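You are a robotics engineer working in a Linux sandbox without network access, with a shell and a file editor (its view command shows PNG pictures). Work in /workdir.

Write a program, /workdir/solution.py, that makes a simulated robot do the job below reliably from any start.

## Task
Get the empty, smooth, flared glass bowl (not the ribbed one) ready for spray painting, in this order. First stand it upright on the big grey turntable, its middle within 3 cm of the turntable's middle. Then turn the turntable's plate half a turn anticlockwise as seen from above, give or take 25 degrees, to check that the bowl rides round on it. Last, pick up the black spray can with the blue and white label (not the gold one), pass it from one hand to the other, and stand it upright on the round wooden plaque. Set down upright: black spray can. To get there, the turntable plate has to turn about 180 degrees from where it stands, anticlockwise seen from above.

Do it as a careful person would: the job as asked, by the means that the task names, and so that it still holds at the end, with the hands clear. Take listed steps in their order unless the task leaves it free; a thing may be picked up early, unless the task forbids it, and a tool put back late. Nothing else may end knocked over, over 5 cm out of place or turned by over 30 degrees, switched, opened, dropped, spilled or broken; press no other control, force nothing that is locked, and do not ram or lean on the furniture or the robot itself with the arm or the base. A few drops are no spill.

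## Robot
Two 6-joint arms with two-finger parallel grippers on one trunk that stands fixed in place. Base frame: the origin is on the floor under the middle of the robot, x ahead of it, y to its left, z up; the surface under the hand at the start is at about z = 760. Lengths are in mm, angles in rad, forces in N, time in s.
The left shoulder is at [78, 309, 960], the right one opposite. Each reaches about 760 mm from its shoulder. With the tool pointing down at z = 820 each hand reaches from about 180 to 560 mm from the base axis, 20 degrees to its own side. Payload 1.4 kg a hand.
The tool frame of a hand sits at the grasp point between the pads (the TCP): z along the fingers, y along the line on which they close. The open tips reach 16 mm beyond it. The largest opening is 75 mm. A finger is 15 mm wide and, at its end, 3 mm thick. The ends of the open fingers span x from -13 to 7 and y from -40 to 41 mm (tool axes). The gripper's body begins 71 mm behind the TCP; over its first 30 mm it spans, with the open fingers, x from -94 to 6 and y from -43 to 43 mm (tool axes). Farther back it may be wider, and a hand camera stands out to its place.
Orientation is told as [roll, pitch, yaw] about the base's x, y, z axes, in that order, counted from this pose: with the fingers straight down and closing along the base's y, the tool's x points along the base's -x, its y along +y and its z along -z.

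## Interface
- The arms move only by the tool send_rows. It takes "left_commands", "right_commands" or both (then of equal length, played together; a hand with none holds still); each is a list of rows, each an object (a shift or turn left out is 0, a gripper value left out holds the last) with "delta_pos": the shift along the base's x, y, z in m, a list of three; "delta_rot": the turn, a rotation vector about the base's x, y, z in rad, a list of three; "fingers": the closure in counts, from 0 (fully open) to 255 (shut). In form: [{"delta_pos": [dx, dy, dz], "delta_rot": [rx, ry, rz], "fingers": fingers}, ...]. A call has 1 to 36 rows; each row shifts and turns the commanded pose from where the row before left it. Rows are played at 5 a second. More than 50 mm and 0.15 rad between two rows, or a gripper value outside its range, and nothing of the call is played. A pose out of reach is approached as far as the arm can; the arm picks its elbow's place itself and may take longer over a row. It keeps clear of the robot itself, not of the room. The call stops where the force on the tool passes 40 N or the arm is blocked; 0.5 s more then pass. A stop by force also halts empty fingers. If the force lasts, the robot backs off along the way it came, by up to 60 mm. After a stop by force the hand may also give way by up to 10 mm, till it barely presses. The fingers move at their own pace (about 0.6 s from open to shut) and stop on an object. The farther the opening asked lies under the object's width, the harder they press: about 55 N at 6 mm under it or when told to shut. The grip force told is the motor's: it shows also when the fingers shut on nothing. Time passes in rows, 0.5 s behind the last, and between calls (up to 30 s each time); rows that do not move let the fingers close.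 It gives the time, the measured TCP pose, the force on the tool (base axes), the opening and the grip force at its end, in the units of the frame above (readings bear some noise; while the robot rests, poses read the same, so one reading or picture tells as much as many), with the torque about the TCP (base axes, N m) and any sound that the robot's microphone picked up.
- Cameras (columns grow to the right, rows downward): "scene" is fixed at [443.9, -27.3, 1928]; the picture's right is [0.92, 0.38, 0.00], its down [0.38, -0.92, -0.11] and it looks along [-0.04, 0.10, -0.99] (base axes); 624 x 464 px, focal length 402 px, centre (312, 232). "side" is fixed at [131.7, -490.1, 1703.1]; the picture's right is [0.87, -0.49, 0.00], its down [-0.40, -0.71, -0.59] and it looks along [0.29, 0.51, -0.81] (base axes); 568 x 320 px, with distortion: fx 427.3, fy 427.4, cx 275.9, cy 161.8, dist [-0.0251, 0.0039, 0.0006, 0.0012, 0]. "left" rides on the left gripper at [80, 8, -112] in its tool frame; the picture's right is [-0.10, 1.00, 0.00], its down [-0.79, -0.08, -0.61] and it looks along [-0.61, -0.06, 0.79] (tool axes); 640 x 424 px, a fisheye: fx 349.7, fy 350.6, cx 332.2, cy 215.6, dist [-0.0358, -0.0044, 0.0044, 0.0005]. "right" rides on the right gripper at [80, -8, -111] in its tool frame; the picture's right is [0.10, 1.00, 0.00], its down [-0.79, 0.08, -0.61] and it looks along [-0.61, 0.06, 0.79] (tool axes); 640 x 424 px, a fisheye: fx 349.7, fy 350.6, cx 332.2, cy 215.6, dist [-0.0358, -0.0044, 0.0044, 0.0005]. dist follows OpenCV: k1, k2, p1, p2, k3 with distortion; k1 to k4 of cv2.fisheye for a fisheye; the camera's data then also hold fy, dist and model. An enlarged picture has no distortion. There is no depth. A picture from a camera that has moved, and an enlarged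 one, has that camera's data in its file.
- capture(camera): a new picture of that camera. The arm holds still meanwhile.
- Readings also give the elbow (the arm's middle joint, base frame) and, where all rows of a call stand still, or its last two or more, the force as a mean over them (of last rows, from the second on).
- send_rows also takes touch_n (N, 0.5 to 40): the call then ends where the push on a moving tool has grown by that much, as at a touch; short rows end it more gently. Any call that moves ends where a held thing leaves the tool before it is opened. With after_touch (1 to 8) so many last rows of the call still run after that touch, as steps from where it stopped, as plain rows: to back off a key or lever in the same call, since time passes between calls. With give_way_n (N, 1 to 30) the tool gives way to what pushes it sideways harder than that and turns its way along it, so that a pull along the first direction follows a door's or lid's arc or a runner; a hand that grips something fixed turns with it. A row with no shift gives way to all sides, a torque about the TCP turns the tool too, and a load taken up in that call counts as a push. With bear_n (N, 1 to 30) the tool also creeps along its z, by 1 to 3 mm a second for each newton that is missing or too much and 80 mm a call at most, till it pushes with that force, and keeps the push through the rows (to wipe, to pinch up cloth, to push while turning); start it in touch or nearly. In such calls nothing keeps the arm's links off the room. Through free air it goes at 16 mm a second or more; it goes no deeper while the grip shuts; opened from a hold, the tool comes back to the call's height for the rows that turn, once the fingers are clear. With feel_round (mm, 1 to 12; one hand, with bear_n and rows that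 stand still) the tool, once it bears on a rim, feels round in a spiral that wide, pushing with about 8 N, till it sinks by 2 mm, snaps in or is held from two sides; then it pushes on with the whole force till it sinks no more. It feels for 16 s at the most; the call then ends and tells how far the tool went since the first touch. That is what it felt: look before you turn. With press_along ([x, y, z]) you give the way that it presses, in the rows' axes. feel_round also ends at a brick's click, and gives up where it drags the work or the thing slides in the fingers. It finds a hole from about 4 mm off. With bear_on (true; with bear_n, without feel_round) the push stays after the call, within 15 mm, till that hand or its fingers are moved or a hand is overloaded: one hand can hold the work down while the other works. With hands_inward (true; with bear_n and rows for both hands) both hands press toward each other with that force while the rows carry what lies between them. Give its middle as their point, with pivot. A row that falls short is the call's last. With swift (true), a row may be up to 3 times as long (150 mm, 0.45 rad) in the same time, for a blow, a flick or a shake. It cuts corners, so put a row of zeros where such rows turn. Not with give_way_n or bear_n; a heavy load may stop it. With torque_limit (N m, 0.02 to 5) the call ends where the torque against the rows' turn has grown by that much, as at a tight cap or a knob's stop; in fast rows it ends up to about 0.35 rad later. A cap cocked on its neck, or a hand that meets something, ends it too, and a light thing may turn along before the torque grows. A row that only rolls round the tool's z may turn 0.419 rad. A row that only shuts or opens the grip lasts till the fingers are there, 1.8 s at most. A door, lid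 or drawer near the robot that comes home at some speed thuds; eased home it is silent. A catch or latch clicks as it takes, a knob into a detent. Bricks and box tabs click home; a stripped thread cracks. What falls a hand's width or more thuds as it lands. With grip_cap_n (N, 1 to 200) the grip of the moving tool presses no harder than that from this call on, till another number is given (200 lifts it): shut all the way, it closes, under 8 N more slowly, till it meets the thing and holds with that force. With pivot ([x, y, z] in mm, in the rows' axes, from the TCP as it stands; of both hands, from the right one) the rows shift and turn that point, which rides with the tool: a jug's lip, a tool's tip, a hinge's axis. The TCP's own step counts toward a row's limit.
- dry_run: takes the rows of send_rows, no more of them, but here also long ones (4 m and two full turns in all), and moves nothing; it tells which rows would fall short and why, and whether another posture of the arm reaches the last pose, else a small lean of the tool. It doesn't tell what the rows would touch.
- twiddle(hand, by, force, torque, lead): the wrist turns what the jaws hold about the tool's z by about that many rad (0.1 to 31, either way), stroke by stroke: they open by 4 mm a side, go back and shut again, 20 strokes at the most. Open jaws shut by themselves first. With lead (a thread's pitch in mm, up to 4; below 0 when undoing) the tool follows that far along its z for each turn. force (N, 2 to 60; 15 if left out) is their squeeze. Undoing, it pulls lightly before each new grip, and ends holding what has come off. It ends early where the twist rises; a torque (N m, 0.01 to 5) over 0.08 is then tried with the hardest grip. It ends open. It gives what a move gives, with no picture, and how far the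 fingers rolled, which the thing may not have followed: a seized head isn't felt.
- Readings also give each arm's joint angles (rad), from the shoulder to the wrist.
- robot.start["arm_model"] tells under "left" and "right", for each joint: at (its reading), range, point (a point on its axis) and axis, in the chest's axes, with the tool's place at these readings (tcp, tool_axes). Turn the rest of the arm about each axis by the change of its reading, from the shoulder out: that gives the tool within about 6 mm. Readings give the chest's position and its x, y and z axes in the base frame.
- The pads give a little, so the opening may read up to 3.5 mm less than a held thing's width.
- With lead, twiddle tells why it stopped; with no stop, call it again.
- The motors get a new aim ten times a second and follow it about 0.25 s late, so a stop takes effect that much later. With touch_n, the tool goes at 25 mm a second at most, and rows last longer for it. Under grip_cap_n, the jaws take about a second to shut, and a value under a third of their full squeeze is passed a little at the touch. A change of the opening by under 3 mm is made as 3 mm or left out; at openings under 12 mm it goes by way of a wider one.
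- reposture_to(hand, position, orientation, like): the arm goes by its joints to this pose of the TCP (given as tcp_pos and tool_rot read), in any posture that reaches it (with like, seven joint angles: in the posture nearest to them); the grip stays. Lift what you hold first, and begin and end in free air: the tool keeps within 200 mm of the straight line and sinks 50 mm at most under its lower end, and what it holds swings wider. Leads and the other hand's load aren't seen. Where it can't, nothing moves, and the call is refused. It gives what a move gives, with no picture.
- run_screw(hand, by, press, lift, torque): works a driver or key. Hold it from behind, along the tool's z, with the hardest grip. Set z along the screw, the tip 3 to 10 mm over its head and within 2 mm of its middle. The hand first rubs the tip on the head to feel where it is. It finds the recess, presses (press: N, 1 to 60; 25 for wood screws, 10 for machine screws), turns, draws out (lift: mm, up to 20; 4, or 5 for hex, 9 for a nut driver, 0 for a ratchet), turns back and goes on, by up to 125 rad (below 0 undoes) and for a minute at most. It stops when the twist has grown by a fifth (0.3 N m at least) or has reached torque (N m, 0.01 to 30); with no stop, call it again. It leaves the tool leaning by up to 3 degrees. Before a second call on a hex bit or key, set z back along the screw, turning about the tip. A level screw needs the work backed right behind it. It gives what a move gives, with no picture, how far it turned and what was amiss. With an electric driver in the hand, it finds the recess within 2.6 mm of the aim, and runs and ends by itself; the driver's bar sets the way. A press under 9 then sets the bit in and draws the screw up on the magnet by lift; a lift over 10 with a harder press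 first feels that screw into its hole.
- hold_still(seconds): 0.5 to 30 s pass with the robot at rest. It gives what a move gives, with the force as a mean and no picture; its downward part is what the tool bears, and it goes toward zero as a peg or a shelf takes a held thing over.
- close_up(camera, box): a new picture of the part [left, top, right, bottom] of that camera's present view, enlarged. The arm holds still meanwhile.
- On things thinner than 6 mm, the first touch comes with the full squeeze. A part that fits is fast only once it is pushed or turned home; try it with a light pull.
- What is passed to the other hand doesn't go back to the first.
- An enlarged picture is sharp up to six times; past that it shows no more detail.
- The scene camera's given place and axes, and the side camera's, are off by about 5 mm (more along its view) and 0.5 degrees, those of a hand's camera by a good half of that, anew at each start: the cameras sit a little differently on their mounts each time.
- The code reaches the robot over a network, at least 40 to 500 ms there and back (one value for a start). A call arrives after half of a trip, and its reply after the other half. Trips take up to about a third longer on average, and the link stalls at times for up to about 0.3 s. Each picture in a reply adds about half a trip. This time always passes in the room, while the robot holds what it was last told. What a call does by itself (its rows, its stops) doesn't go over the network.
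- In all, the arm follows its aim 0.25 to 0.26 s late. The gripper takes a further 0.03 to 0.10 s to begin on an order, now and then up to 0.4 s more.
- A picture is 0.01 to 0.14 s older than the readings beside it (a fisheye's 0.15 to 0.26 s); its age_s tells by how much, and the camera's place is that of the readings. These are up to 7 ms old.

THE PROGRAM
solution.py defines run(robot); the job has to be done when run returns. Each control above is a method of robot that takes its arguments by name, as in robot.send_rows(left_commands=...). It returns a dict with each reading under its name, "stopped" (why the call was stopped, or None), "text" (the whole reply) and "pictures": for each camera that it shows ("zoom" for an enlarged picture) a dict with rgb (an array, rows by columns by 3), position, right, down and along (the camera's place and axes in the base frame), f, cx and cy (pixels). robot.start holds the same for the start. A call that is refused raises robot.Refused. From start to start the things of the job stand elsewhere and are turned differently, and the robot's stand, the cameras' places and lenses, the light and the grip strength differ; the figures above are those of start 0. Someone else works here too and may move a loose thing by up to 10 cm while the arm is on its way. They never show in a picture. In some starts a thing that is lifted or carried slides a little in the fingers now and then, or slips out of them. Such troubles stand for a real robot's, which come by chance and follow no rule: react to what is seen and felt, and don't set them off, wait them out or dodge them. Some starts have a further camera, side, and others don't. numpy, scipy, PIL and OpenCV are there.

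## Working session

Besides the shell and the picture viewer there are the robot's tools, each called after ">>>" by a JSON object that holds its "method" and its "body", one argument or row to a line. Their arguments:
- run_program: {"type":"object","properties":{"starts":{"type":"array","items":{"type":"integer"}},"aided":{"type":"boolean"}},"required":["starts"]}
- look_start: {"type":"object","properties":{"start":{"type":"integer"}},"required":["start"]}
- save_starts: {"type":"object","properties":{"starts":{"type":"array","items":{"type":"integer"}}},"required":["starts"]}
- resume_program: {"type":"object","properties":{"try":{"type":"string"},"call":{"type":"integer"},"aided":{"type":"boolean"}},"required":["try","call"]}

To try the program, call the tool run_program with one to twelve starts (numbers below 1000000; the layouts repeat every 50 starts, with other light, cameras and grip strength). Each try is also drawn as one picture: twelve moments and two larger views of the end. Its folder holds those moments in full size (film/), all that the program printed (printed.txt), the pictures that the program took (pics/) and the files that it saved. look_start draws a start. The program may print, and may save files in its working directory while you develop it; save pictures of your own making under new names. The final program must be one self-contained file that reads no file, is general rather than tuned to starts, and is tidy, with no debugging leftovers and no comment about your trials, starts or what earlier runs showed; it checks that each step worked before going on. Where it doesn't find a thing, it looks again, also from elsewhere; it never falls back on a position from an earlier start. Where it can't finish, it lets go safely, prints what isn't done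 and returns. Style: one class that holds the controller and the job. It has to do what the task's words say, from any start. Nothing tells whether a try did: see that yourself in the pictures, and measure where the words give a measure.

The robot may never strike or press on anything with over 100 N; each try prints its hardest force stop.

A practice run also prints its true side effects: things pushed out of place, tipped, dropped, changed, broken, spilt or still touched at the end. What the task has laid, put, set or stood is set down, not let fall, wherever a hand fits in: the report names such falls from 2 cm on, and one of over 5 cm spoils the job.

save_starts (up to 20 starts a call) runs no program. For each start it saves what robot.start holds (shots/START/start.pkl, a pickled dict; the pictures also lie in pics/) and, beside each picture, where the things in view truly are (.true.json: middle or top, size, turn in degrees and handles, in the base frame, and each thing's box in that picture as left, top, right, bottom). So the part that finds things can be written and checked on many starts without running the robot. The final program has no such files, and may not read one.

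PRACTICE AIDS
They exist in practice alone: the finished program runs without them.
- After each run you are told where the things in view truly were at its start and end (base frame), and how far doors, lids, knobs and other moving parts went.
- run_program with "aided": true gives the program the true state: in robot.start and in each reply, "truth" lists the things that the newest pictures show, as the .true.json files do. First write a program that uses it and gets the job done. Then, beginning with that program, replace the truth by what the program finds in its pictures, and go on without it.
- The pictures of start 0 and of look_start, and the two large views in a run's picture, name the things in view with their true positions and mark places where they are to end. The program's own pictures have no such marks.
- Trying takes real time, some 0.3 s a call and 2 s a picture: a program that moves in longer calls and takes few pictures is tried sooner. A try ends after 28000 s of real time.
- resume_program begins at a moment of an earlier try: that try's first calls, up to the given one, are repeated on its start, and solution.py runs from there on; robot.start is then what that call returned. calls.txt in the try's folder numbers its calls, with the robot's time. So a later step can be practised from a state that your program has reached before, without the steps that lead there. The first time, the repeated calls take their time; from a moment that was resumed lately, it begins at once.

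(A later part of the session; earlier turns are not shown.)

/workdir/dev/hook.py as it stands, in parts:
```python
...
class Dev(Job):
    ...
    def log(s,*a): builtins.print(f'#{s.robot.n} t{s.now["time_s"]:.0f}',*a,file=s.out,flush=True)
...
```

>>> {"method": "run_program", "body": {
  "starts": [169,170,171,172,173,174,175,176,177,178,179,180],
  "aided": true
}}

```text
start 169: the program ran to its end; ended at 590 s after 306 calls; force stops 0; side effects: none; picture: runs/038_start169/film.png
truly, at the start (base frame, mm): flared bowl middle [690.0, -2.0, 807.0], turned -176.0 degrees; turntable top [678.0, -292.0, 786.0], turned -90.0 degrees; turntable plate middle [678.0, -292.0, 782.0], turned to 0.0 degrees (shut 0.0, open 360.0); black spray paint can middle [457.0, 208.0, 873.0], turned -162.0 degrees; round wooden plaque middle [426.0, -315.0, 766.0], turned 48.0 degrees; black can trigger middle [486.0, 217.0, 960.0], turned to -0.0 degrees (shut 0.0, open 17.0); painting turntable middle [678.0, -292.0, 768.0], turned -90.0 degrees
truly, at the end (base frame, mm): flared bowl middle [682.0, -294.0, 833.0], turned -3.0 degrees; turntable top [678.0, -292.0, 786.0], turned 86.0 degrees; turntable plate middle [678.0, -292.0, 782.0], turned to 175.8 degrees (shut 0.0, open 360.0); black spray paint can middle [428.0, -317.0, 885.0], turned 109.0 degrees; round wooden plaque middle [426.0, -314.0, 766.0], turned 48.0 degrees
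truly, parts that move: turntable plate turns from 0 (shut) to 360 (open) degrees: 0 at the start, -0.5 to 175.8 on the way, 175.8 at the end; black can trigger turns from 0 (shut) to 17 (open) degrees: -0 at the start, -0 to -0 on the way, -0 at the end; outlet switch turns from -14 (shut) to 14 (open) degrees: 14 at the start, 14 to 14 on the way, 14 at the end; wire stand turns from 0 (shut) to 60 (open) degrees: -0 at the start, -0 to -0 on the way, -0 at the end; glue gun trigger turns from 0 (shut) to 18 (open) degrees: -0 at the start, -0 to -0 on the way, -0 at the end; loaded glue stick slides from 0 (shut) to 100 (open) mm: 30 at the start, 30 to 30 on the way, 30 at the end
Setback: the left arm was stopped: stopped in row 9 (left hand): the held thing left the tool; the commanded pose is now the measured one.
Setback: the left arm was stopped: stopped in row 3 (left hand): the held thing left the tool; the commanded pose is now the measured one.
Done.

start 170: the program ran to its end; ended at 400 s after 218 calls; force stops 0; side effects: none; picture: runs/038_start170/film.png
truly, at the start (base frame, mm): flared bowl middle [672.0, 20.0, 807.0], turned 11.0 degrees; turntable top [678.0, -192.0, 786.0], turned -90.0 degrees; turntable plate middle [678.0, -192.0, 782.0], turned to 0.0 degrees (shut 0.0, open 360.0); black spray paint can middle [384.0, 286.0, 873.0], turned -44.0 degrees; round wooden plaque middle [419.0, -210.0, 766.0], turned 33.0 degrees; black can trigger middle [362.0, 307.0, 960.0], turned to -0.0 degrees (shut 0.0, open 17.0)
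truly, at the end (base frame, mm): flared bowl middle [681.0, -191.0, 833.0], turned -169.0 degrees; turntable top [678.0, -192.0, 786.0], turned 90.0 degrees; turntable plate middle [678.0, -192.0, 782.0], turned to 179.6 degrees (shut 0.0, open 360.0); black spray paint can middle [420.0, -209.0, 885.0], turned -103.0 degrees; round wooden plaque middle [419.0, -210.0, 766.0], turned 33.0 degrees
truly, parts that move: turntable plate turns from 0 (shut) to 360 (open) degrees: 0 at the start, -3 to 179.6 on the way, 179.6 at the end; black can trigger turns from 0 (shut) to 17 (open) degrees: -0 at the start, -0 to -0 on the way, -0 at the end; outlet switch turns from -14 (shut) to 14 (open) degrees: 14 at the start, 14 to 14 on the way, 14 at the end; wire stand turns from 0 (shut) to 60 (open) degrees: -0 at the start, -0 to -0 on the way, -0 at the end; glue gun trigger turns from 0 (shut) to 18 (open) degrees: -0 at the start, -0 to -0 on the way, -0 at the end; loaded glue stick slides from 0 (shut) to 100 (open) mm: 30 at the start, 30 to 30 on the way, 30 at the end
Done.

start 171: the program ran to its end; ended at 443 s after 259 calls; force stops 0; side effects: none; picture: runs/038_start171/film.png
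truly, at the start (base frame, mm): flared bowl middle [568.0, 187.0, 807.0], turned -87.0 degrees; turntable top [578.0, -142.0, 786.0], turned -90.0 degrees; turntable plate middle [578.0, -142.0, 782.0], turned to 0.0 degrees (shut 0.0, open 360.0); black spray paint can middle [392.0, 199.0, 873.0], turned 159.0 degrees; round wooden plaque middle [324.0, 53.0, 766.0], turned 152.0 degrees; black can trigger middle [421.0, 188.0, 960.0], turned to -0.0 degrees (shut 0.0, open 17.0); ribbed bowl middle [588.0, 402.0, 804.0], turned -90.0 degrees
truly, at the end (base frame, mm): flared bowl middle [582.0, -139.0, 833.0], turned 52.0 degrees; turntable top [578.0, -142.0, 786.0], turned 87.0 degrees; turntable plate middle [578.0, -142.0, 782.0], turned to 177.3 degrees (shut 0.0, open 360.0); black spray paint can middle [324.0, 52.0, 885.0], turned 91.0 degrees; round wooden plaque middle [324.0, 53.0, 766.0], turned 152.0 degrees
truly, parts that move: turntable plate turns from 0 (shut) to 360 (open) degrees: 0 at the start, -2.1 to 177.3 on the way, 177.3 at the end; black can trigger turns from 0 (shut) to 17 (open) degrees: -0 at the start, -0 to -0 on the way, -0 at the end; outlet switch turns from -14 (shut) to 14 (open) degrees: 14 at the start, 14 to 14 on the way, 14 at the end; loaded glue stick slides from 0 (shut) to 100 (open) mm: 30 at the start, 30 to 30 on the way, 30 at the end; glue gun trigger turns from 0 (shut) to 18 (open) degrees: -0 at the start, -0 to -0 on the way, -0 at the end; wire stand turns from 0 (shut) to 60 (open) degrees: -0 at the start, -0 to -0 on the way, -0 at the end
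Setback: the left arm was stopped: stopped in row 8 (left hand): the held thing left the tool; the commanded pose is now the measured one.
Done.

start 172: the program ran to its end; ended at 535 s after 276 calls; force stops 0; side effects: none; picture: runs/038_start172/film.png
truly, at the start (base frame, mm): flared bowl middle [631.0, 90.0, 807.0], turned 108.0 degrees; turntable top [628.0, -142.0, 786.0], turned -90.0 degrees; turntable plate middle [628.0, -142.0, 782.0], turned to 0.0 degrees (shut 0.0, open 360.0); black spray paint can middle [458.0, 262.0, 873.0], turned 115.0 degrees; round wooden plaque middle [392.0, 87.0, 766.0], turned -17.0 degrees; black can trigger middle [471.0, 234.0, 960.0], turned to -0.0 degrees (shut 0.0, open 17.0)
truly, at the end (base frame, mm): flared bowl middle [628.0, -137.0, 833.0], turned -71.0 degrees; turntable top [628.0, -142.0, 786.0], turned 87.0 degrees; turntable plate middle [628.0, -142.0, 782.0], turned to 177.4 degrees (shut 0.0, open 360.0); black spray paint can middle [391.0, 80.0, 885.0], turned 77.0 degrees; round wooden plaque middle [392.0, 87.0, 766.0], turned -17.0 degrees
truly, parts that move: turntable plate turns from 0 (shut) to 360 (open) degrees: 0 at the start, -0.6 to 177.4 on the way, 177.4 at the end; black can trigger turns from 0 (shut) to 17 (open) degrees: -0 at the start, -0 to -0 on the way, -0 at the end; loaded glue stick slides from 0 (shut) to 100 (open) mm: 30 at the start, 30 to 30 on the way, 30 at the end; wire stand turns from 0 (shut) to 60 (open) degrees: -0 at the start, -0 to -0 on the way, -0 at the end; glue gun trigger turns from 0 (shut) to 18 (open) degrees: -0 at the start, -0 to -0 on the way, -0 at the end; outlet switch turns from -14 (shut) to 14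 (open) degrees: 14 at the start, 14 to 14 on the way, 14 at the end
Setback: the right arm was stopped: stopped in row 11 (right hand): the arm was blocked; the commanded pose is now the measured one.
Done.

start 173: the program ran to its end; ended at 451 s after 216 calls; force stops 0; side effects: none; picture: runs/038_start173/film.png
truly, at the start (base frame, mm): flared bowl middle [673.0, 60.0, 807.0], turned 177.0 degrees; turntable top [628.0, -192.0, 786.0], turned -90.0 degrees; turntable plate middle [628.0, -192.0, 782.0], turned to 0.0 degrees (shut 0.0, open 360.0); black spray paint can middle [457.0, 193.0, 873.0], turned -71.0 degrees; round wooden plaque middle [397.0, -105.0, 766.0], turned 147.0 degrees; black can trigger middle [447.0, 222.0, 960.0], turned to -0.0 degrees (shut 0.0, open 17.0); ribbed bowl middle [638.0, 352.0, 804.0], turned -90.0 degrees
truly, at the end (base frame, mm): flared bowl middle [628.0, -191.0, 833.0], turned -1.0 degrees; turntable top [628.0, -192.0, 786.0], turned 91.0 degrees; turntable plate middle [628.0, -192.0, 782.0], turned to 181.0 degrees (shut 0.0, open 360.0); black spray paint can middle [396.0, -106.0, 885.0], turned -70.0 degrees; round wooden plaque middle [397.0, -105.0, 766.0], turned 147.0 degrees
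truly, parts that move: turntable plate turns from 0 (shut) to 360 (open) degrees: 0 at the start, -3.8 to 181.2 on the way, 181 at the end; black can trigger turns from 0 (shut) to 17 (open) degrees: -0 at the start, -0 to -0 on the way, -0 at the end; outlet switch turns from -14 (shut) to 14 (open) degrees: 14 at the start, 14 to 14 on the way, 14 at the end; wire stand turns from 0 (shut) to 60 (open) degrees: -0 at the start, -0 to -0 on the way, -0 at the end; glue gun trigger turns from 0 (shut) to 18 (open) degrees: -0 at the start, -0 to -0 on the way, -0 at the end; loaded glue stick slides from 0 (shut) to 100 (open) mm: 30 at the start, 30 to 30 on the way, 30 at the end
Done.

start 174: the program ran to its end; ended at 398 s after 220 calls; force stops 0; side effects: none; picture: runs/038_start174/film.png
truly, at the start (base frame, mm): flared bowl middle [671.0, 82.0, 807.0], turned -88.0 degrees; turntable top [628.0, -142.0, 786.0], turned -90.0 degrees; turntable plate middle [628.0, -142.0, 782.0], turned to 0.0 degrees (shut 0.0, open 360.0); black spray paint can middle [417.0, 246.0, 873.0], turned -139.0 degrees; round wooden plaque middle [348.0, 79.0, 766.0], turned -87.0 degrees
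truly, at the end (base frame, mm): flared bowl middle [625.0, -138.0, 833.0], turned 90.0 degrees; turntable top [628.0, -142.0, 786.0], turned 90.0 degrees; turntable plate middle [628.0, -142.0, 782.0], turned to 179.6 degrees (shut 0.0, open 360.0); black spray paint can middle [342.0, 80.0, 885.0], turned -144.0 degrees; round wooden plaque middle [348.0, 79.0, 766.0], turned -87.0 degrees
truly, parts that move: turntable plate turns from 0 (shut) to 360 (open) degrees: 0 at the start, -1.7 to 180 on the way, 179.6 at the end; black can trigger turns from 0 (shut) to 17 (open) degrees: -0 at the start, -0 to -0 on the way, -0 at the end; outlet switch turns from -14 (shut) to 14 (open) degrees: 14 at the start, 14 to 14 on the way, 14 at the end; loaded glue stick slides from 0 (shut) to 100 (open) mm: 30 at the start, 30 to 30 on the way, 30 at the end; wire stand turns from 0 (shut) to 60 (open) degrees: -0 at the start, -0 to -0 on the way, 0 at the end; glue gun trigger turns from 0 (shut) to 18 (open) degrees: -0 at the start, -0 to -0 on the way, -0 at the end
Done.

start 175: the program ran to its end; ended at 504 s after 299 calls; force stops 0; side effects: none; picture: runs/038_start175/film.png
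truly, at the start (base frame, mm): flared bowl middle [658.0, 83.0, 807.0], turned 174.0 degrees; turntable top [628.0, -242.0, 786.0], turned -90.0 degrees; turntable plate middle [628.0, -242.0, 782.0], turned to 0.0 degrees (shut 0.0, open 360.0); black spray paint can middle [467.0, -15.0, 873.0], turned 16.0 degrees; round wooden plaque middle [375.0, -220.0, 766.0], turned 78.0 degrees; black can trigger middle [437.0, -24.0, 960.0], turned to -0.0 degrees (shut 0.0, open 17.0); ribbed bowl middle [638.0, 302.0, 804.0], turned -90.0 degrees; bag of wooden balls middle [646.0, 322.0, 776.0], its own corners [[580.0, 280.0, 774.0], [643.0, 245.0, 770.0], [707.0, 353.0, 802.0], [643.0, 389.0, 805.0]], 86% lying open
truly, at the end (base frame, mm): flared bowl middle [632.0, -238.0, 833.0], turned -51.0 degrees; turntable top [628.0, -242.0, 786.0], turned 90.0 degrees; turntable plate middle [628.0, -242.0, 782.0], turned to 180.1 degrees (shut 0.0, open 360.0); black spray paint can middle [377.0, -220.0, 885.0], turned -90.0 degrees; round wooden plaque middle [376.0, -220.0, 766.0], turned 78.0 degrees; black can trigger middle [377.0, -189.0, 972.0], turned to -0.0 degrees (shut 0.0, open 17.0)
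truly, parts that move: turntable plate turns from 0 (shut) to 360 (open) degrees: 0 at the start, -0.8 to 180.1 on the way, 180.1 at the end; black can trigger turns from 0 (shut) to 17 (open) degrees: -0 at the start, -0 to -0 on the way, -0 at the end; wire stand turns from 0 (shut) to 60 (open) degrees: -0 at the start, -0 to -0 on the way, 0 at the end; glue gun trigger turns from 0 (shut) to 18 (open) degrees: -0 at the start, -0 to -0 on the way, -0 at the end; loaded glue stick slides from 0 (shut) to 100 (open) mm: 30 at the start, 30 to 30 on the way, 30 at the end; outlet switch turns from -14 (shut) to 14 (open) degrees: 14 at the start, 14 to 14 on the way, 14 at the end
Setback: the left arm was stopped: stopped in row 7 (left hand): the held thing left the tool; the commanded pose is now the measured one.
Done.

start 176: the program ran to its end; ended at 405 s after 217 calls; force stops 0; side effects: none; picture: runs/038_start176/film.png
truly, at the start (base frame, mm): flared bowl middle [589.0, 162.0, 807.0], turned 77.0 degrees; turntable top [628.0, -142.0, 786.0], turned -90.0 degrees; turntable plate middle [628.0, -142.0, 782.0], turned to 0.0 degrees (shut 0.0, open 360.0); black spray paint can middle [337.0, 94.0, 873.0], turned -92.0 degrees; round wooden plaque middle [286.0, -73.0, 766.0], turned -91.0 degrees; black can trigger middle [338.0, 125.0, 960.0], turned to -0.0 degrees (shut 0.0, open 17.0); ribbed bowl middle [638.0, 402.0, 804.0], turned -90.0 degrees; bag of wooden balls middle [646.0, 422.0, 776.0], its own corners [[580.0, 380.0, 774.0], [643.0, 345.0, 770.0], [707.0, 453.0, 802.0], [643.0, 489.0, 805.0]], 86% lying open
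truly, at the end (base frame, mm): flared bowl middle [634.0, -144.0, 833.0], turned -112.0 degrees; turntable top [628.0, -142.0, 786.0], turned 95.0 degrees; turntable plate middle [628.0, -142.0, 782.0], turned to 185.5 degrees (shut 0.0, open 360.0); black spray paint can middle [291.0, -72.0, 885.0], turned -65.0 degrees; round wooden plaque middle [286.0, -73.0, 766.0], turned -91.0 degrees
truly, parts that move: turntable plate turns from 0 (shut) to 360 (open) degrees: 0 at the start, -1.8 to 185.9 on the way, 185.5 at the end; black can trigger turns from 0 (shut) to 17 (open) degrees: -0 at the start, -0 to -0 on the way, -0 at the end; wire stand turns from 0 (shut) to 60 (open) degrees: -0 at the start, -0 to -0 on the way, -0 at the end; loaded glue stick slides from 0 (shut) to 100 (open) mm: 30 at the start, 30 to 30 on the way, 30 at the end; outlet switch turns from -14 (shut) to 14 (open) degrees: 14 at the start, 14 to 14 on the way, 14 at the end; glue gun trigger turns from 0 (shut) to 18 (open) degrees: -0 at the start, -0 to -0 on the way, -0 at the end
Done.

start 177: the program ran to its end; ended at 439 s after 224 calls; force stops 0; side effects: none; picture: runs/038_start177/film.png
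truly, at the start (base frame, mm): flared bowl middle [602.0, 151.0, 807.0], turned -106.0 degrees; turntable top [628.0, -142.0, 786.0], turned -90.0 degrees; turntable plate middle [628.0, -142.0, 782.0], turned to 0.0 degrees (shut 0.0, open 360.0); black spray paint can middle [349.0, 341.0, 873.0], turned 147.0 degrees; round wooden plaque middle [454.0, -78.0, 766.0], turned -179.0 degrees; black can trigger middle [375.0, 324.0, 960.0], turned to -0.0 degrees (shut 0.0, open 17.0); ribbed bowl middle [638.0, 402.0, 804.0], turned -90.0 degrees
truly, at the end (base frame, mm): flared bowl middle [626.0, -139.0, 833.0], turned 67.0 degrees; turntable top [628.0, -142.0, 786.0], turned 84.0 degrees; turntable plate middle [628.0, -142.0, 782.0], turned to 174.5 degrees (shut 0.0, open 360.0); black spray paint can middle [452.0, -79.0, 886.0], turned 89.0 degrees; round wooden plaque middle [454.0, -78.0, 766.0], turned -179.0 degrees
truly, parts that move: turntable plate turns from 0 (shut) to 360 (open) degrees: 0 at the start, -1.7 to 175.2 on the way, 174.5 at the end; black can trigger turns from 0 (shut) to 17 (open) degrees: -0 at the start, -0 to -0 on the way, -0 at the end; wire stand turns from 0 (shut) to 60 (open) degrees: -0 at the start, -0 to -0 on the way, -0 at the end; glue gun trigger turns from 0 (shut) to 18 (open) degrees: -0 at the start, -0 to -0 on the way, -0 at the end; loaded glue stick slides from 0 (shut) to 100 (open) mm: 30 at the start, 30 to 30 on the way, 30 at the end; outlet switch turns from -14 (shut) to 14 (open) degrees: 14 at the start, 14 to 14 on the way, 14 at the end
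Done.

start 178: the program ran to its end; ended at 439 s after 220 calls; force stops 0; side effects: none; picture: runs/038_start178/film.png
truly, at the start (base frame, mm): flared bowl middle [676.0, 86.0, 807.0], turned -89.0 degrees; turntable top [628.0, -242.0, 786.0], turned -90.0 degrees; turntable plate middle [628.0, -242.0, 782.0], turned to 0.0 degrees (shut 0.0, open 360.0); black spray paint can middle [306.0, 215.0, 873.0], turned 29.0 degrees; round wooden plaque middle [351.0, -136.0, 766.0], turned -63.0 degrees; black can trigger middle [279.0, 200.0, 960.0], turned to -0.0 degrees (shut 0.0, open 17.0); ribbed bowl middle [638.0, 302.0, 804.0], turned -90.0 degrees
truly, at the end (base frame, mm): flared bowl middle [635.0, -242.0, 833.0], turned 89.0 degrees; turntable top [628.0, -242.0, 786.0], turned 89.0 degrees; turntable plate middle [628.0, -242.0, 782.0], turned to 178.9 degrees (shut 0.0, open 360.0); black spray paint can middle [351.0, -136.0, 885.0], turned -81.0 degrees; round wooden plaque middle [351.0, -136.0, 766.0], turned -63.0 degrees
truly, parts that move: turntable plate turns from 0 (shut) to 360 (open) degrees: 0 at the start, -0.4 to 178.9 on the way, 178.9 at the end; black can trigger turns from 0 (shut) to 17 (open) degrees: -0 at the start, -0 to -0 on the way, -0 at the end; outlet switch turns from -14 (shut) to 14 (open) degrees: 14 at the start, 14 to 14 on the way, 14 at the end; wire stand turns from 0 (shut) to 60 (open) degrees: -0 at the start, -0 to -0 on the way, -0 at the end; glue gun trigger turns from 0 (shut) to 18 (open) degrees: -0 at the start, -0 to -0 on the way, -0 at the end; loaded glue stick slides from 0 (shut) to 100 (open) mm: 30 at the start, 30 to 30 on the way, 30 at the end
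Done.

start 179: the program ran to its end; ended at 476 s after 215 calls; force stops 0; side effects: none; picture: runs/038_start179/film.png
truly, at the start (base frame, mm): flared bowl middle [522.0, 124.0, 807.0], turned -91.0 degrees; turntable top [578.0, -192.0, 786.0], turned -90.0 degrees; turntable plate middle [578.0, -192.0, 782.0], turned to 0.0 degrees (shut 0.0, open 360.0); black spray paint can middle [327.0, 182.0, 873.0], turned 101.0 degrees; round wooden plaque middle [333.0, -11.0, 766.0], turned 45.0 degrees; black can trigger middle [333.0, 152.0, 960.0], turned to -0.0 degrees (shut 0.0, open 17.0); ribbed bowl middle [588.0, 352.0, 804.0], turned -90.0 degrees; bag of wooden balls middle [596.0, 372.0, 776.0], its own corners [[530.0, 330.0, 774.0], [593.0, 295.0, 770.0], [657.0, 403.0, 802.0], [593.0, 439.0, 805.0]], 86% lying open
truly, at the end (base frame, mm): flared bowl middle [584.0, -188.0, 833.0], turned 88.0 degrees; turntable top [578.0, -192.0, 786.0], turned 90.0 degrees; turntable plate middle [578.0, -192.0, 782.0], turned to 179.8 degrees (shut 0.0, open 360.0); black spray paint can middle [327.0, -15.0, 885.0], turned 73.0 degrees; round wooden plaque middle [333.0, -11.0, 766.0], turned 45.0 degrees
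truly, parts that move: turntable plate turns from 0 (shut) to 360 (open) degrees: 0 at the start, -2.7 to 179.8 on the way, 179.8 at the end; black can trigger turns from 0 (shut) to 17 (open) degrees: -0 at the start, -0 to -0 on the way, -0 at the end; wire stand turns from 0 (shut) to 60 (open) degrees: -0 at the start, -0 to -0 on the way, -0 at the end; glue gun trigger turns from 0 (shut) to 18 (open) degrees: -0 at the start, -0 to -0 on the way, -0 at the end; loaded glue stick slides from 0 (shut) to 100 (open) mm: 30 at the start, 30 to 30 on the way, 30 at the end; outlet switch turns from -14 (shut) to 14 (open) degrees: 14 at the start, 14 to 14 on the way, 14 at the end
Done.

start 180: the program ran to its end; ended at 393 s after 227 calls; force stops 0; side effects: none; picture: runs/038_start180/film.png
truly, at the start (base frame, mm): flared bowl middle [586.0, 167.0, 807.0], turned 109.0 degrees; turntable top [628.0, -142.0, 786.0], turned -90.0 degrees; turntable plate middle [628.0, -142.0, 782.0], turned to 0.0 degrees (shut 0.0, open 360.0); black spray paint can middle [403.0, 289.0, 873.0], turned -11.0 degrees; round wooden plaque middle [421.0, -46.0, 766.0], turned 87.0 degrees; black can trigger middle [373.0, 295.0, 960.0], turned to -0.0 degrees (shut 0.0, open 17.0); ribbed bowl middle [638.0, 402.0, 804.0], turned -90.0 degrees
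truly, at the end (base frame, mm): flared bowl middle [628.0, -140.0, 833.0], turned -68.0 degrees; turntable top [628.0, -142.0, 786.0], turned 93.0 degrees; turntable plate middle [628.0, -142.0, 782.0], turned to 183.1 degrees (shut 0.0, open 360.0); black spray paint can middle [417.0, -47.0, 885.0], turned -59.0 degrees; round wooden plaque middle [421.0, -46.0, 766.0], turned 87.0 degrees
truly, parts that move: turntable plate turns from 0 (shut) to 360 (open) degrees: 0 at the start, -3.3 to 183.1 on the way, 183.1 at the end; black can trigger turns from 0 (shut) to 17 (open) degrees: -0 at the start, -0 to -0 on the way, -0 at the end; wire stand turns from 0 (shut) to 60 (open) degrees: -0 at the start, -0 to -0 on the way, -0 at the end; glue gun trigger turns from 0 (shut) to 18 (open) degrees: -0 at the start, -0 to -0 on the way, -0 at the end; loaded glue stick slides from 0 (shut) to 100 (open) mm: 30 at the start, 30 to 30 on the way, 30 at the end; outlet switch turns from -14 (shut) to 14 (open) degrees: 14 at the start, 14 to 14 on the way, 14 at the end
Done.
```

```bash
cd /workdir/runs; for r in 169 171 175 172; do echo "=== $r"; grep -n -B9 -A1 'SAY Setback' 038_start$r/log.txt | cut -c1-260; done
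```

```text
=== 169
166-#144 t320   l 1r  at [431. 199. 990.] miss [-0.3  0.  -3.7] [0.2 0.6 0.1] B0.0/0.2 F [-2.  0.  0.] w 75.0  
167-#145 t321   l 1r  at [431. 199. 994.] miss [-0.6 -0.1 -0.4] [ 0.3  0.2 -0. ] B0.0/0.5 F [ 2. -2.  0.] w 75.0  
168-#146 t324   l 10r  at [460. 210. 974.] miss [-1.   0.8 -2.2] [-0.1  0.4 -0.1] B0.0/0.7 F [-4.  1. -1.] w 75.0  
169-#148 t325 SIGHT left can sup 0.81 change [-0.1  0.4  0.2] [ 0.2 -0.5  0.1] err [ 3.2 12.2  0.3] [ 3.2 -0.2  0.2] | vs true [ 8.7 13.3  0.5] tilt 0.0/0 z760.0 dyaw 0
170-#149 t326   l 1r  at [461. 208. 977.] miss [ 0.2 -0.4  0.7] [-0.2 -0.3  0.1] B0.0/-0.4 F [-3.  2. -2.] w 75.0  
171-#150 t329   l 5r f255 at [463. 208. 977.] moved [1.5 0.2 0.2] [ 0.2  0.2 -0. ] B0.0/-0.1 F [-0.  0.  0.] w 37.8  
172-#150 t329 LIFT left
173-#151 t330   l 5r  at [463. 207. 979.] miss [ 0.3 -1.   1.6] [-0.2 -0.3 -0. ] B5.5/5.3 F [ 2. -1. -3.] w 37.8  
174-#152 t333   l 12r  at [ 473.  207. 1030.] miss [ 9.8 -1.5 22.9] [-1.9 -5.3  0.6] B0.0/-0.1 F [-1. -0. -2.] w 0.0 the left arm was stopped: stopped in row 9 (left hand): the held thing left the tool; the commanded pose is now the measured one {'stopped in r
175:#152 t333 SAY Setback: the left arm was stopped: stopped in row 9 (left hand): the held thing left the tool; the commanded pose is now the measured one.
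176-#153 t335   l 5r f0 at [ 472.  206. 1029.] moved [-0.3 -0.4 -0.3] [ 0.   0.  -0.1] B0.0/-0.0 F [-0.  1.  0.] w 75.0  
--
206-#181 t382   l 1r  at [426. 211. 995.] miss [0.4 0.6 0.4] [-0.  0.  0.] B0.0/0.8 F [-4.  2. -2.] w 75.0  
207-#182 t385   l 10r  at [456. 215. 975.] miss [-0.7 -0.4 -1.2] [0.  0.1 0.1] B0.0/0.5 F [-3. -0. -1.] w 75.0  
208-#184 t386 SIGHT left can sup 0.86 change [0.4 0.6 0.2] [-0.   0.  -0.1] err [ 3.7 13.2 -0.1] [ 3.2 -0.6 -0.1] | vs true [ 8.4 14.1  0.5] tilt 0.0/0 z760.0 dyaw -2
209-#185 t389   l 5r f255 at [457. 215. 976.] moved [1.2 0.5 0.7] [ 0.1 -0.  -0.4] B0.0/0.5 F [-0. -1.  0.] w 37.8  
210-#185 t389 LIFT left
211-#186 t391   l 7r  at [457. 214. 977.] miss [ 0.2 -1.2  1.1] [-0.1 -0.2 -0.1] B5.5/5.5 F [-0. -0. -3.] w 37.8  
212-#187 t394   l 12r  at [ 456.  214. 1002.] miss [-1.2 -1.1 -4.4] [ 0.   0.4 -0.1] B5.5/5.1 F [-0.  0. -5.] w 37.8  
213-#189 t395 LOAD left can sup 0.87 change [-1.3  1.2  0.1] [0.2 0.5 0.2] | vs true [ 8.2 13.7  1.2] tilt 0.9/1 z784.0 dyaw -2
214-#190 t398   l 3r  at [ 468.  212. 1030.] miss [11.4 -3.  23.5] [-1.6 -5.   0.4] B0.0/0.6 F [-0. -0. -0.] w 0.0 the left arm was stopped: stopped in row 3 (left hand): the held thing left the tool; the commanded pose is now the measured one {'stopped in row
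215:#190 t398 SAY Setback: the left arm was stopped: stopped in row 3 (left hand): the held thing left the tool; the commanded pose is now the measured one.
216-#191 t400   l 5r f0 at [ 468.  212. 1029.] moved [-0.2 -0.2 -0.2] [ 0.1  0.1 -0.1] B0.0/0.2 F [-0.  0.  0.] w 75.0  
=== 171
166-#144 t288   l 1r  at [369. 211. 990.] miss [ 1.  -0.4  3.2] [-0.  -0.6  0.1] B0.0/0.2 F [ 2.  1. -1.] w 75.1  
167-#145 t289   l 1r  at [369. 212. 986.] miss [ 0.6  0.2 -0.3] [-0.   0.2 -0.2] B0.0/-0.2 F [-1.  0.  2.] w 75.1  
168-#146 t292   l 10r  at [396. 198. 968.] miss [-2.7  0.5 -5.8] [ 0.4  1.2 -0.2] B0.0/1.0 F [-4.  1. -1.] w 75.1  
169-#148 t292 SIGHT left can sup 0.86 change [ 0.2  0.  -0.5] [-0.1 -0.  -0.1] err [-2.8  6.   2. ] [-2.3 -0.4 -0.2] | vs true [4.7 4.  0.5] tilt 0.0/0 z760.0 dyaw -3
170-#149 t294   l 1r  at [400. 197. 976.] miss [ 1.4 -0.2  1.4] [-0.2 -0.7  0.2] B0.0/0.1 F [ 1.  0. -2.] w 75.1  
171-#150 t296   l 5r f255 at [401. 196. 978.] moved [ 0.7 -0.9  2.2] [-0.4 -0.2 -0.1] B0.0/-0.1 F [1. 1. 0.] w 34.8  
172-#150 t296 LIFT left
173-#151 t298   l 7r  at [401. 197. 979.] miss [0.8 1.  1. ] [ 0.1 -0.3  0.2] B5.5/5.2 F [-2. -0. -5.] w 34.8  
174-#152 t300   l 12r  at [ 409.  194. 1035.] miss [ 8.7 -2.8 27.1] [-1.5 -6.3 -0.2] B0.0/-0.3 F [ 1.  0. -3.] w 0.0 the left arm was stopped: stopped in row 8 (left hand): the held thing left the tool; the commanded pose is now the measured one {'stopped in r
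175:#152 t300 SAY Setback: the left arm was stopped: stopped in row 8 (left hand): the held thing left the tool; the commanded pose is now the measured one.
176-#153 t302   l 5r f0 at [ 409.  194. 1034.] moved [-0.6  0.3 -1.4] [0.1 0.3 0.1] B0.0/0.3 F [-0. -0.  1.] w 74.7  
=== 175
209-#181 t338   l 9r  at [443. -19. 993.] miss [0.6 0.7 3.1] [ 0.  -0.3  0.2] B0.0/-0.5 F [-1. -1.  2.] w 74.7  
210-#183 t339 SIGHT left can sup 0.83 change [-0.2 -1.5  0.3] [-0.1  0.1 -0. ] err [-17.2 -10.7   5.1] [ 0.6 -1.7 -0.2] | vs true [-10.1  -5.    0.5] tilt 0.0/0 z760.0 dyaw -1
211-#184 t340   l 1r  at [443. -18. 987.] miss [ 0.5 -0.3 -2.2] [ 0.1  0.2 -0.2] B0.0/-0.3 F [ 1. -3.  0.] w 74.7  
212-#185 t343   l 10r  at [472.  -8. 970.] miss [-0.5  1.1 -0.9] [ 0.2  0.2 -0.2] B0.0/-0.4 F [ 2. -2.  2.] w 74.7  
213-#187 t344 SIGHT left can sup 0.80 change [-0.5  0.5  0.2] [-0.1  0.1  0. ] err [-17.6 -10.2   5.5] [ 0.6 -1.5 -0.1] | vs true [-10.1  -5.    0.5] tilt 0.0/0 z760.0 dyaw -1
214-#188 t346   l 5r f255 at [472.  -9. 970.] moved [-0.2 -0.1 -0.2] [ 0.1  0.  -0.1] B0.0/-0.4 F [-1.  1.  1.] w 37.7  
215-#188 t346 LIFT left
216-#189 t348   l 5r  at [472.  -9. 972.] miss [ 0.5 -0.4  1.5] [-0.1 -0.2 -0. ] B5.5/4.9 F [-0. -0. -3.] w 37.7  
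217-#190 t350   l 10r  at [ 480.  -13. 1012.] miss [ 8.1 -4.  11.5] [-2.5 -3.8  0.9] B0.0/-1.5 F [-0. -0.  0.] w 0.0 the left arm was stopped: stopped in row 7 (left hand): the held thing left the tool; the commanded pose is now the measured one {'stopped in r
218:#190 t350 SAY Setback: the left arm was stopped: stopped in row 7 (left hand): the held thing left the tool; the commanded pose is now the measured one.
219-#191 t352   l 5r f0 at [ 480.  -13. 1012.] moved [-0.1  0.   0.1] [0. 0. 0.] B0.0/0.0 F [ 0. -1.  0.] w 74.7  
=== 172
46-#34 t82   r 9r  at [528.  56. 899.] miss [-0.8  0.1  3.7] [ 0.3 -0.4  0.1] B0.0/0.3 F [-8. -5.  0.] w 56.0  
47-#36 t83 SIGHT right bowl sup 0.82 change [-1.5  2.5  0.3] [-0.1 -0.1  0.1] err [  9.5  -5.7 -18.5] [-3.5  3.6  1.1] | vs true [4.7 4.2 0. ] tilt 0.0/0 z760.0
48-#37 t84   r 1r  at [529.  54. 896.] miss [-0.7  0.5  0.9] [-0.1 -0.1  0. ] B0.0/-0.1 F [-9. -6. -1.] w 56.0  
49-#38 t87   r 11r  at [553.  67. 859.] miss [-1.7 -1.2 -1.1] [-0.1  0.  -0.1] B0.0/0.0 F [-7. -4.  1.] w 56.0  
50-#40 t88 SIGHT right bowl sup 0.81 change [0.2 0.  0.6] [-0.   0.6 -0. ] err [  8.7  -6.2 -18.3] [-3.4  4.2  1.1] | vs true [4.7 4.2 0. ] tilt 0.0/0 z760.0
51-#41 t91   r 5r f255 at [555.  68. 859.] moved [1.7 0.9 0.3] [ 0.1 -0.1  0.2] B0.0/0.2 F [-4. -2.  0.] w 4.1  
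52-#41 t91 LIFT right
53-#42 t94   r 7r  at [556.  69. 862.] miss [1.3 1.  3.1] [ 0.1 -0.3  0.2] B4.7/4.6 F [-1. -2. -3.] w 4.1  
54-#43 t97   r 11r  at [546.  61. 861.] miss [ -8.7  -7.1 -22. ] [-2.3  2.7 -0.1] B0.0/6.3 F [-1. -0. -1.] w 4.1 the right arm was stopped: stopped in row 11 (right hand): the arm was blocked; the commanded pose is now the measured one {'stops so far': 1, 'sto
55:#43 t97 SAY Setback: the right arm was stopped: stopped in row 11 (right hand): the arm was blocked; the commanded pose is now the measured one.
56-#43 t97 LIFT right
```

```bash
cd /workdir/runs; python3 - <<'E'
import glob,re,collections,numpy as np
rows=[]
for f in sorted(glob.glob('0[123]*/log.txt')):
    if int(f[:3])<19 or int(f[:3]) in (35,36): continue
    L=open(f).read().split('\n'); cur=None
    for l in L:
        m=re.search(r'TAKE (\w+) (\w+) \[(.*?)\]z\[(.*?)\]',l)
        if m:
            cur=dict(run=f[:-8],hand=m.group(1),name=m.group(2),p=np.array(m.group(3).split(),float),z=np.array(m.group(4).split(),float)/10,w=None,slip=False); rows.append(cur)
        m=re.search(r'f255 at .* w ([\d.]+)',l)
        if m and cur and cur['w'] is None: cur['w']=float(m.group(1))
        if 'SAY' in l and ('left the tool' in l or 'slipped' in l) and cur: cur['slip']=True
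head=[r for r in rows if r['name']=='can' and r['p'][2]>190 and r['w']]
body=[r for r in rows if r['name']=='can' and r['p'][2]<=190 and r['w']]
bowl=[r for r in rows if r['name']=='bowl' and r['w']]
for n,g in (('head',head),('body',body),('bowl',bowl)): print(n,len(g),'slips',sum(r['slip'] for r in g),np.percentile([r['w'] for r in g],[0,10,25,50,75,90,100]))
for r in rows:
    if r['slip']: print(r['run'],r['hand'],r['name'],r['p'],r['z'],r['w'])
print(sorted((r['w'],round(float(np.degrees(np.arctan2(r['z'][0],-r['z'][2])))),'S' if r['slip'] else '') for r in head))
E
```

```text
head 138 slips 24 [34.8 37.4 37.5 37.6 37.7 37.8 55.6]
body 111 slips 0 [63.5 64.8 65.  65.1 65.2 65.3 65.5]
bowl 114 slips 2 [3.5 3.8 3.9 4.2 4.3 4.5 5.3]
021_start85 left can [  2.8   0.  218. ] [-0.34  0.   -0.94] 37.6
023_start104 right can [ -2.6   0.  217.5] [ 0.5   0.   -0.87] 37.4
024_start100 left can [ -2.6   0.  217.5] [ 0.5   0.   -0.87] 37.5
024_start101 right can [ -2.3   0.  217.1] [ 0.64  0.   -0.77] 37.8
024_start103 left can [ -2.3   0.  217.1] [ 0.64  0.   -0.77] 37.7
024_start105 left can [ -1.9   0.  216.7] [ 0.77  0.   -0.64] 37.4
025_start100 left can [ -2.6   0.  217.5] [ 0.5   0.   -0.87] 37.5
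025_start103 left can [ -1.9   0.  216.7] [ 0.77  0.   -0.64] 37.7
025_start106 right can [ -1.5   0.  216.4] [ 0.87  0.   -0.5 ] 37.7
025_start107 left can [ -2.6   0.  217.5] [ 0.5   0.   -0.87] 37.6
025_start109 left can [  1.5   0.  216.4] [-0.87  0.   -0.5 ] 37.6
025_start110 right can [  1.5   0.  216.4] [-0.87  0.   -0.5 ] 37.5
026_start103 left can [ -1.9   0.  216.7] [ 0.77  0.   -0.64] 37.7
026_start107 left can [ -2.3   0.  217.1] [ 0.64  0.   -0.77] 37.5
026_start111 right can [  1.5   0.  216.4] [-0.87  0.   -0.5 ] 37.4
026_start113 left can [ -1.9   0.  216.7] [ 0.77  0.   -0.64] 37.4
026_start114 right can [ -2.3   0.  217.1] [ 0.64  0.   -0.77] 37.7
026_start115 left can [ -2.6   0.  217.5] [ 0.5   0.   -0.87] 37.8
026_start115 left can [ -2.6   0.  217.5] [ 0.5   0.   -0.87] 37.4
026_start115 left can [ -1.9   0.  216.7] [ 0.77  0.   -0.64] 37.4
027_start119 right bowl [-78.4 -12.7  81. ] [ 0.59  0.16 -0.79] 3.6
034_start80 right bowl [-72.4 -32.6  81. ] [ 0.53  0.31 -0.79] 3.8
038_start169 left can [  1.5   0.  216.4] [-0.87  0.   -0.5 ] 37.8
038_start169 left can [  1.5   0.  216.4] [-0.87  0.   -0.5 ] 37.8
038_start171 left can [  1.    0.  216.2] [-0.94  0.   -0.34] 34.8
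038_start175 left can [ -1.5   0.  216.4] [ 0.87  0.   -0.5 ] 37.7
[(34.8, -70, ''), (34.8, -70, 'S'), (37.2, 70, ''), (37.4, -70, ''), (37.4, -60, ''), (37.4, -60, ''), (37.4, -60, 'S'), (37.4, -50, ''), (37.4, -40, ''), (37.4, -40, ''), (37.4, -40, ''), (37.4, 20, ''), (37.4, 30, 'S'), (37.4, 30, 'S'), (37.4, 40, ''), (37.4, 40, ''), (37.4, 40, ''), (37.4, 40, ''), (37.4, 40, ''), (37.4, 40, ''), (37.4, 50, ''), (37.4, 50, ''), (37.4, 50, ''), (37.4, 50, ''), (37.4, 50, ''), (37.4, 50, ''), (37.4, 50, ''), (37.4, 50, 'S'), (37.4, 50, 'S'), (37.4, 50, 'S'), (37.4, 60, ''), (37.4, 60, ''), (37.4, 70, ''), (37.5, -70, ''), (37.5, -60, ''), (37.5, -60, ''), (37.5, -60, ''), (37.5, -60, 'S'), (37.5, -50, ''), (37.5, -50, ''), (37.5, -50, ''), (37.5, -50, ''), (37.5, -20, ''), (37.5, 30, ''), (37.5, 30, ''), (37.5, 30, 'S'), (37.5, 30, 'S'), (37.5, 40, ''), (37.5, 40, ''), (37.5, 40, ''), (37.5, 40, ''), (37.5, 40, 'S'), (37.5, 50, ''), (37.5, 50, ''), (37.5, 50, ''), (37.5, 60, ''), (37.5, 60, ''), (37.5, 60, ''), (37.6, -60, ''), (37.6, -60, ''), (37.6, -60, ''), (37.6, -60, ''), (37.6, -60, ''), (37.6, -60, 'S'), (37.6, -40, ''), (37.6, -40, ''), (37.6, -30, ''), (37.6, -20, ''), (37.6, -20, 'S'), (37.6, 20, ''), (37.6, 30, ''), (37.6, 30, ''), (37.6, 30, ''), (37.6, 30, ''), (37.6, 30, 'S'), (37.6, 40, ''), (37.6, 40, ''), (37.6, 40, ''), (37.6, 40, ''), (37.6, 40, ''), (37.6, 50, ''), (37.6, 50, ''), (37.6, 50, ''), (37.6, 50, ''), (37.6, 50, ''), (37.6, 60, ''), (37.6, 70, ''), (37.6, 80, ''), (37.7, -70, ''), (37.7, -60, ''), (37.7, -50, ''), (37.7, 20, ''), (37.7, 20, ''), (37.7, 30, ''), (37.7, 30, ''), (37.7, 40, ''), (37.7, 40, ''), (37.7, 40, 'S'), (37.7, 40, 'S'), (37.7, 50, ''), (37.7, 50, ''), (37.7, 50, ''), (37.7, 50, ''), (37.7, 50, 'S'), (37.7, 50, 'S'), (37.7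, 60, 'S'), (37.7, 60, 'S'), (37.8, -70, ''), (37.8, -60, ''), (37.8, -60, ''), (37.8, -60, 'S'), (37.8, -60, 'S'), (37.8, -40, ''), (37.8, -30, ''), (37.8, 30, ''), (37.8, 30, 'S'), (37.8, 40, ''), (37.8, 40, ''), (37.8, 40, ''), (37.8, 40, ''), (37.8, 40, ''), (37.8, 40, ''), (37.8, 40, ''), (37.8, 40, ''), (37.8, 40, ''), (37.8, 40, ''), (37.8, 40, 'S'), (37.8, 60, ''), (37.8, 60, ''), (37.8, 60, ''), (37.8, 70, ''), (37.9, -40, ''), (38.0, -40, ''), (51.0, 60, ''), (51.0, 60, ''), (51.0, 60, ''), (51.4, 60, ''), (55.6, -80, '')]
```

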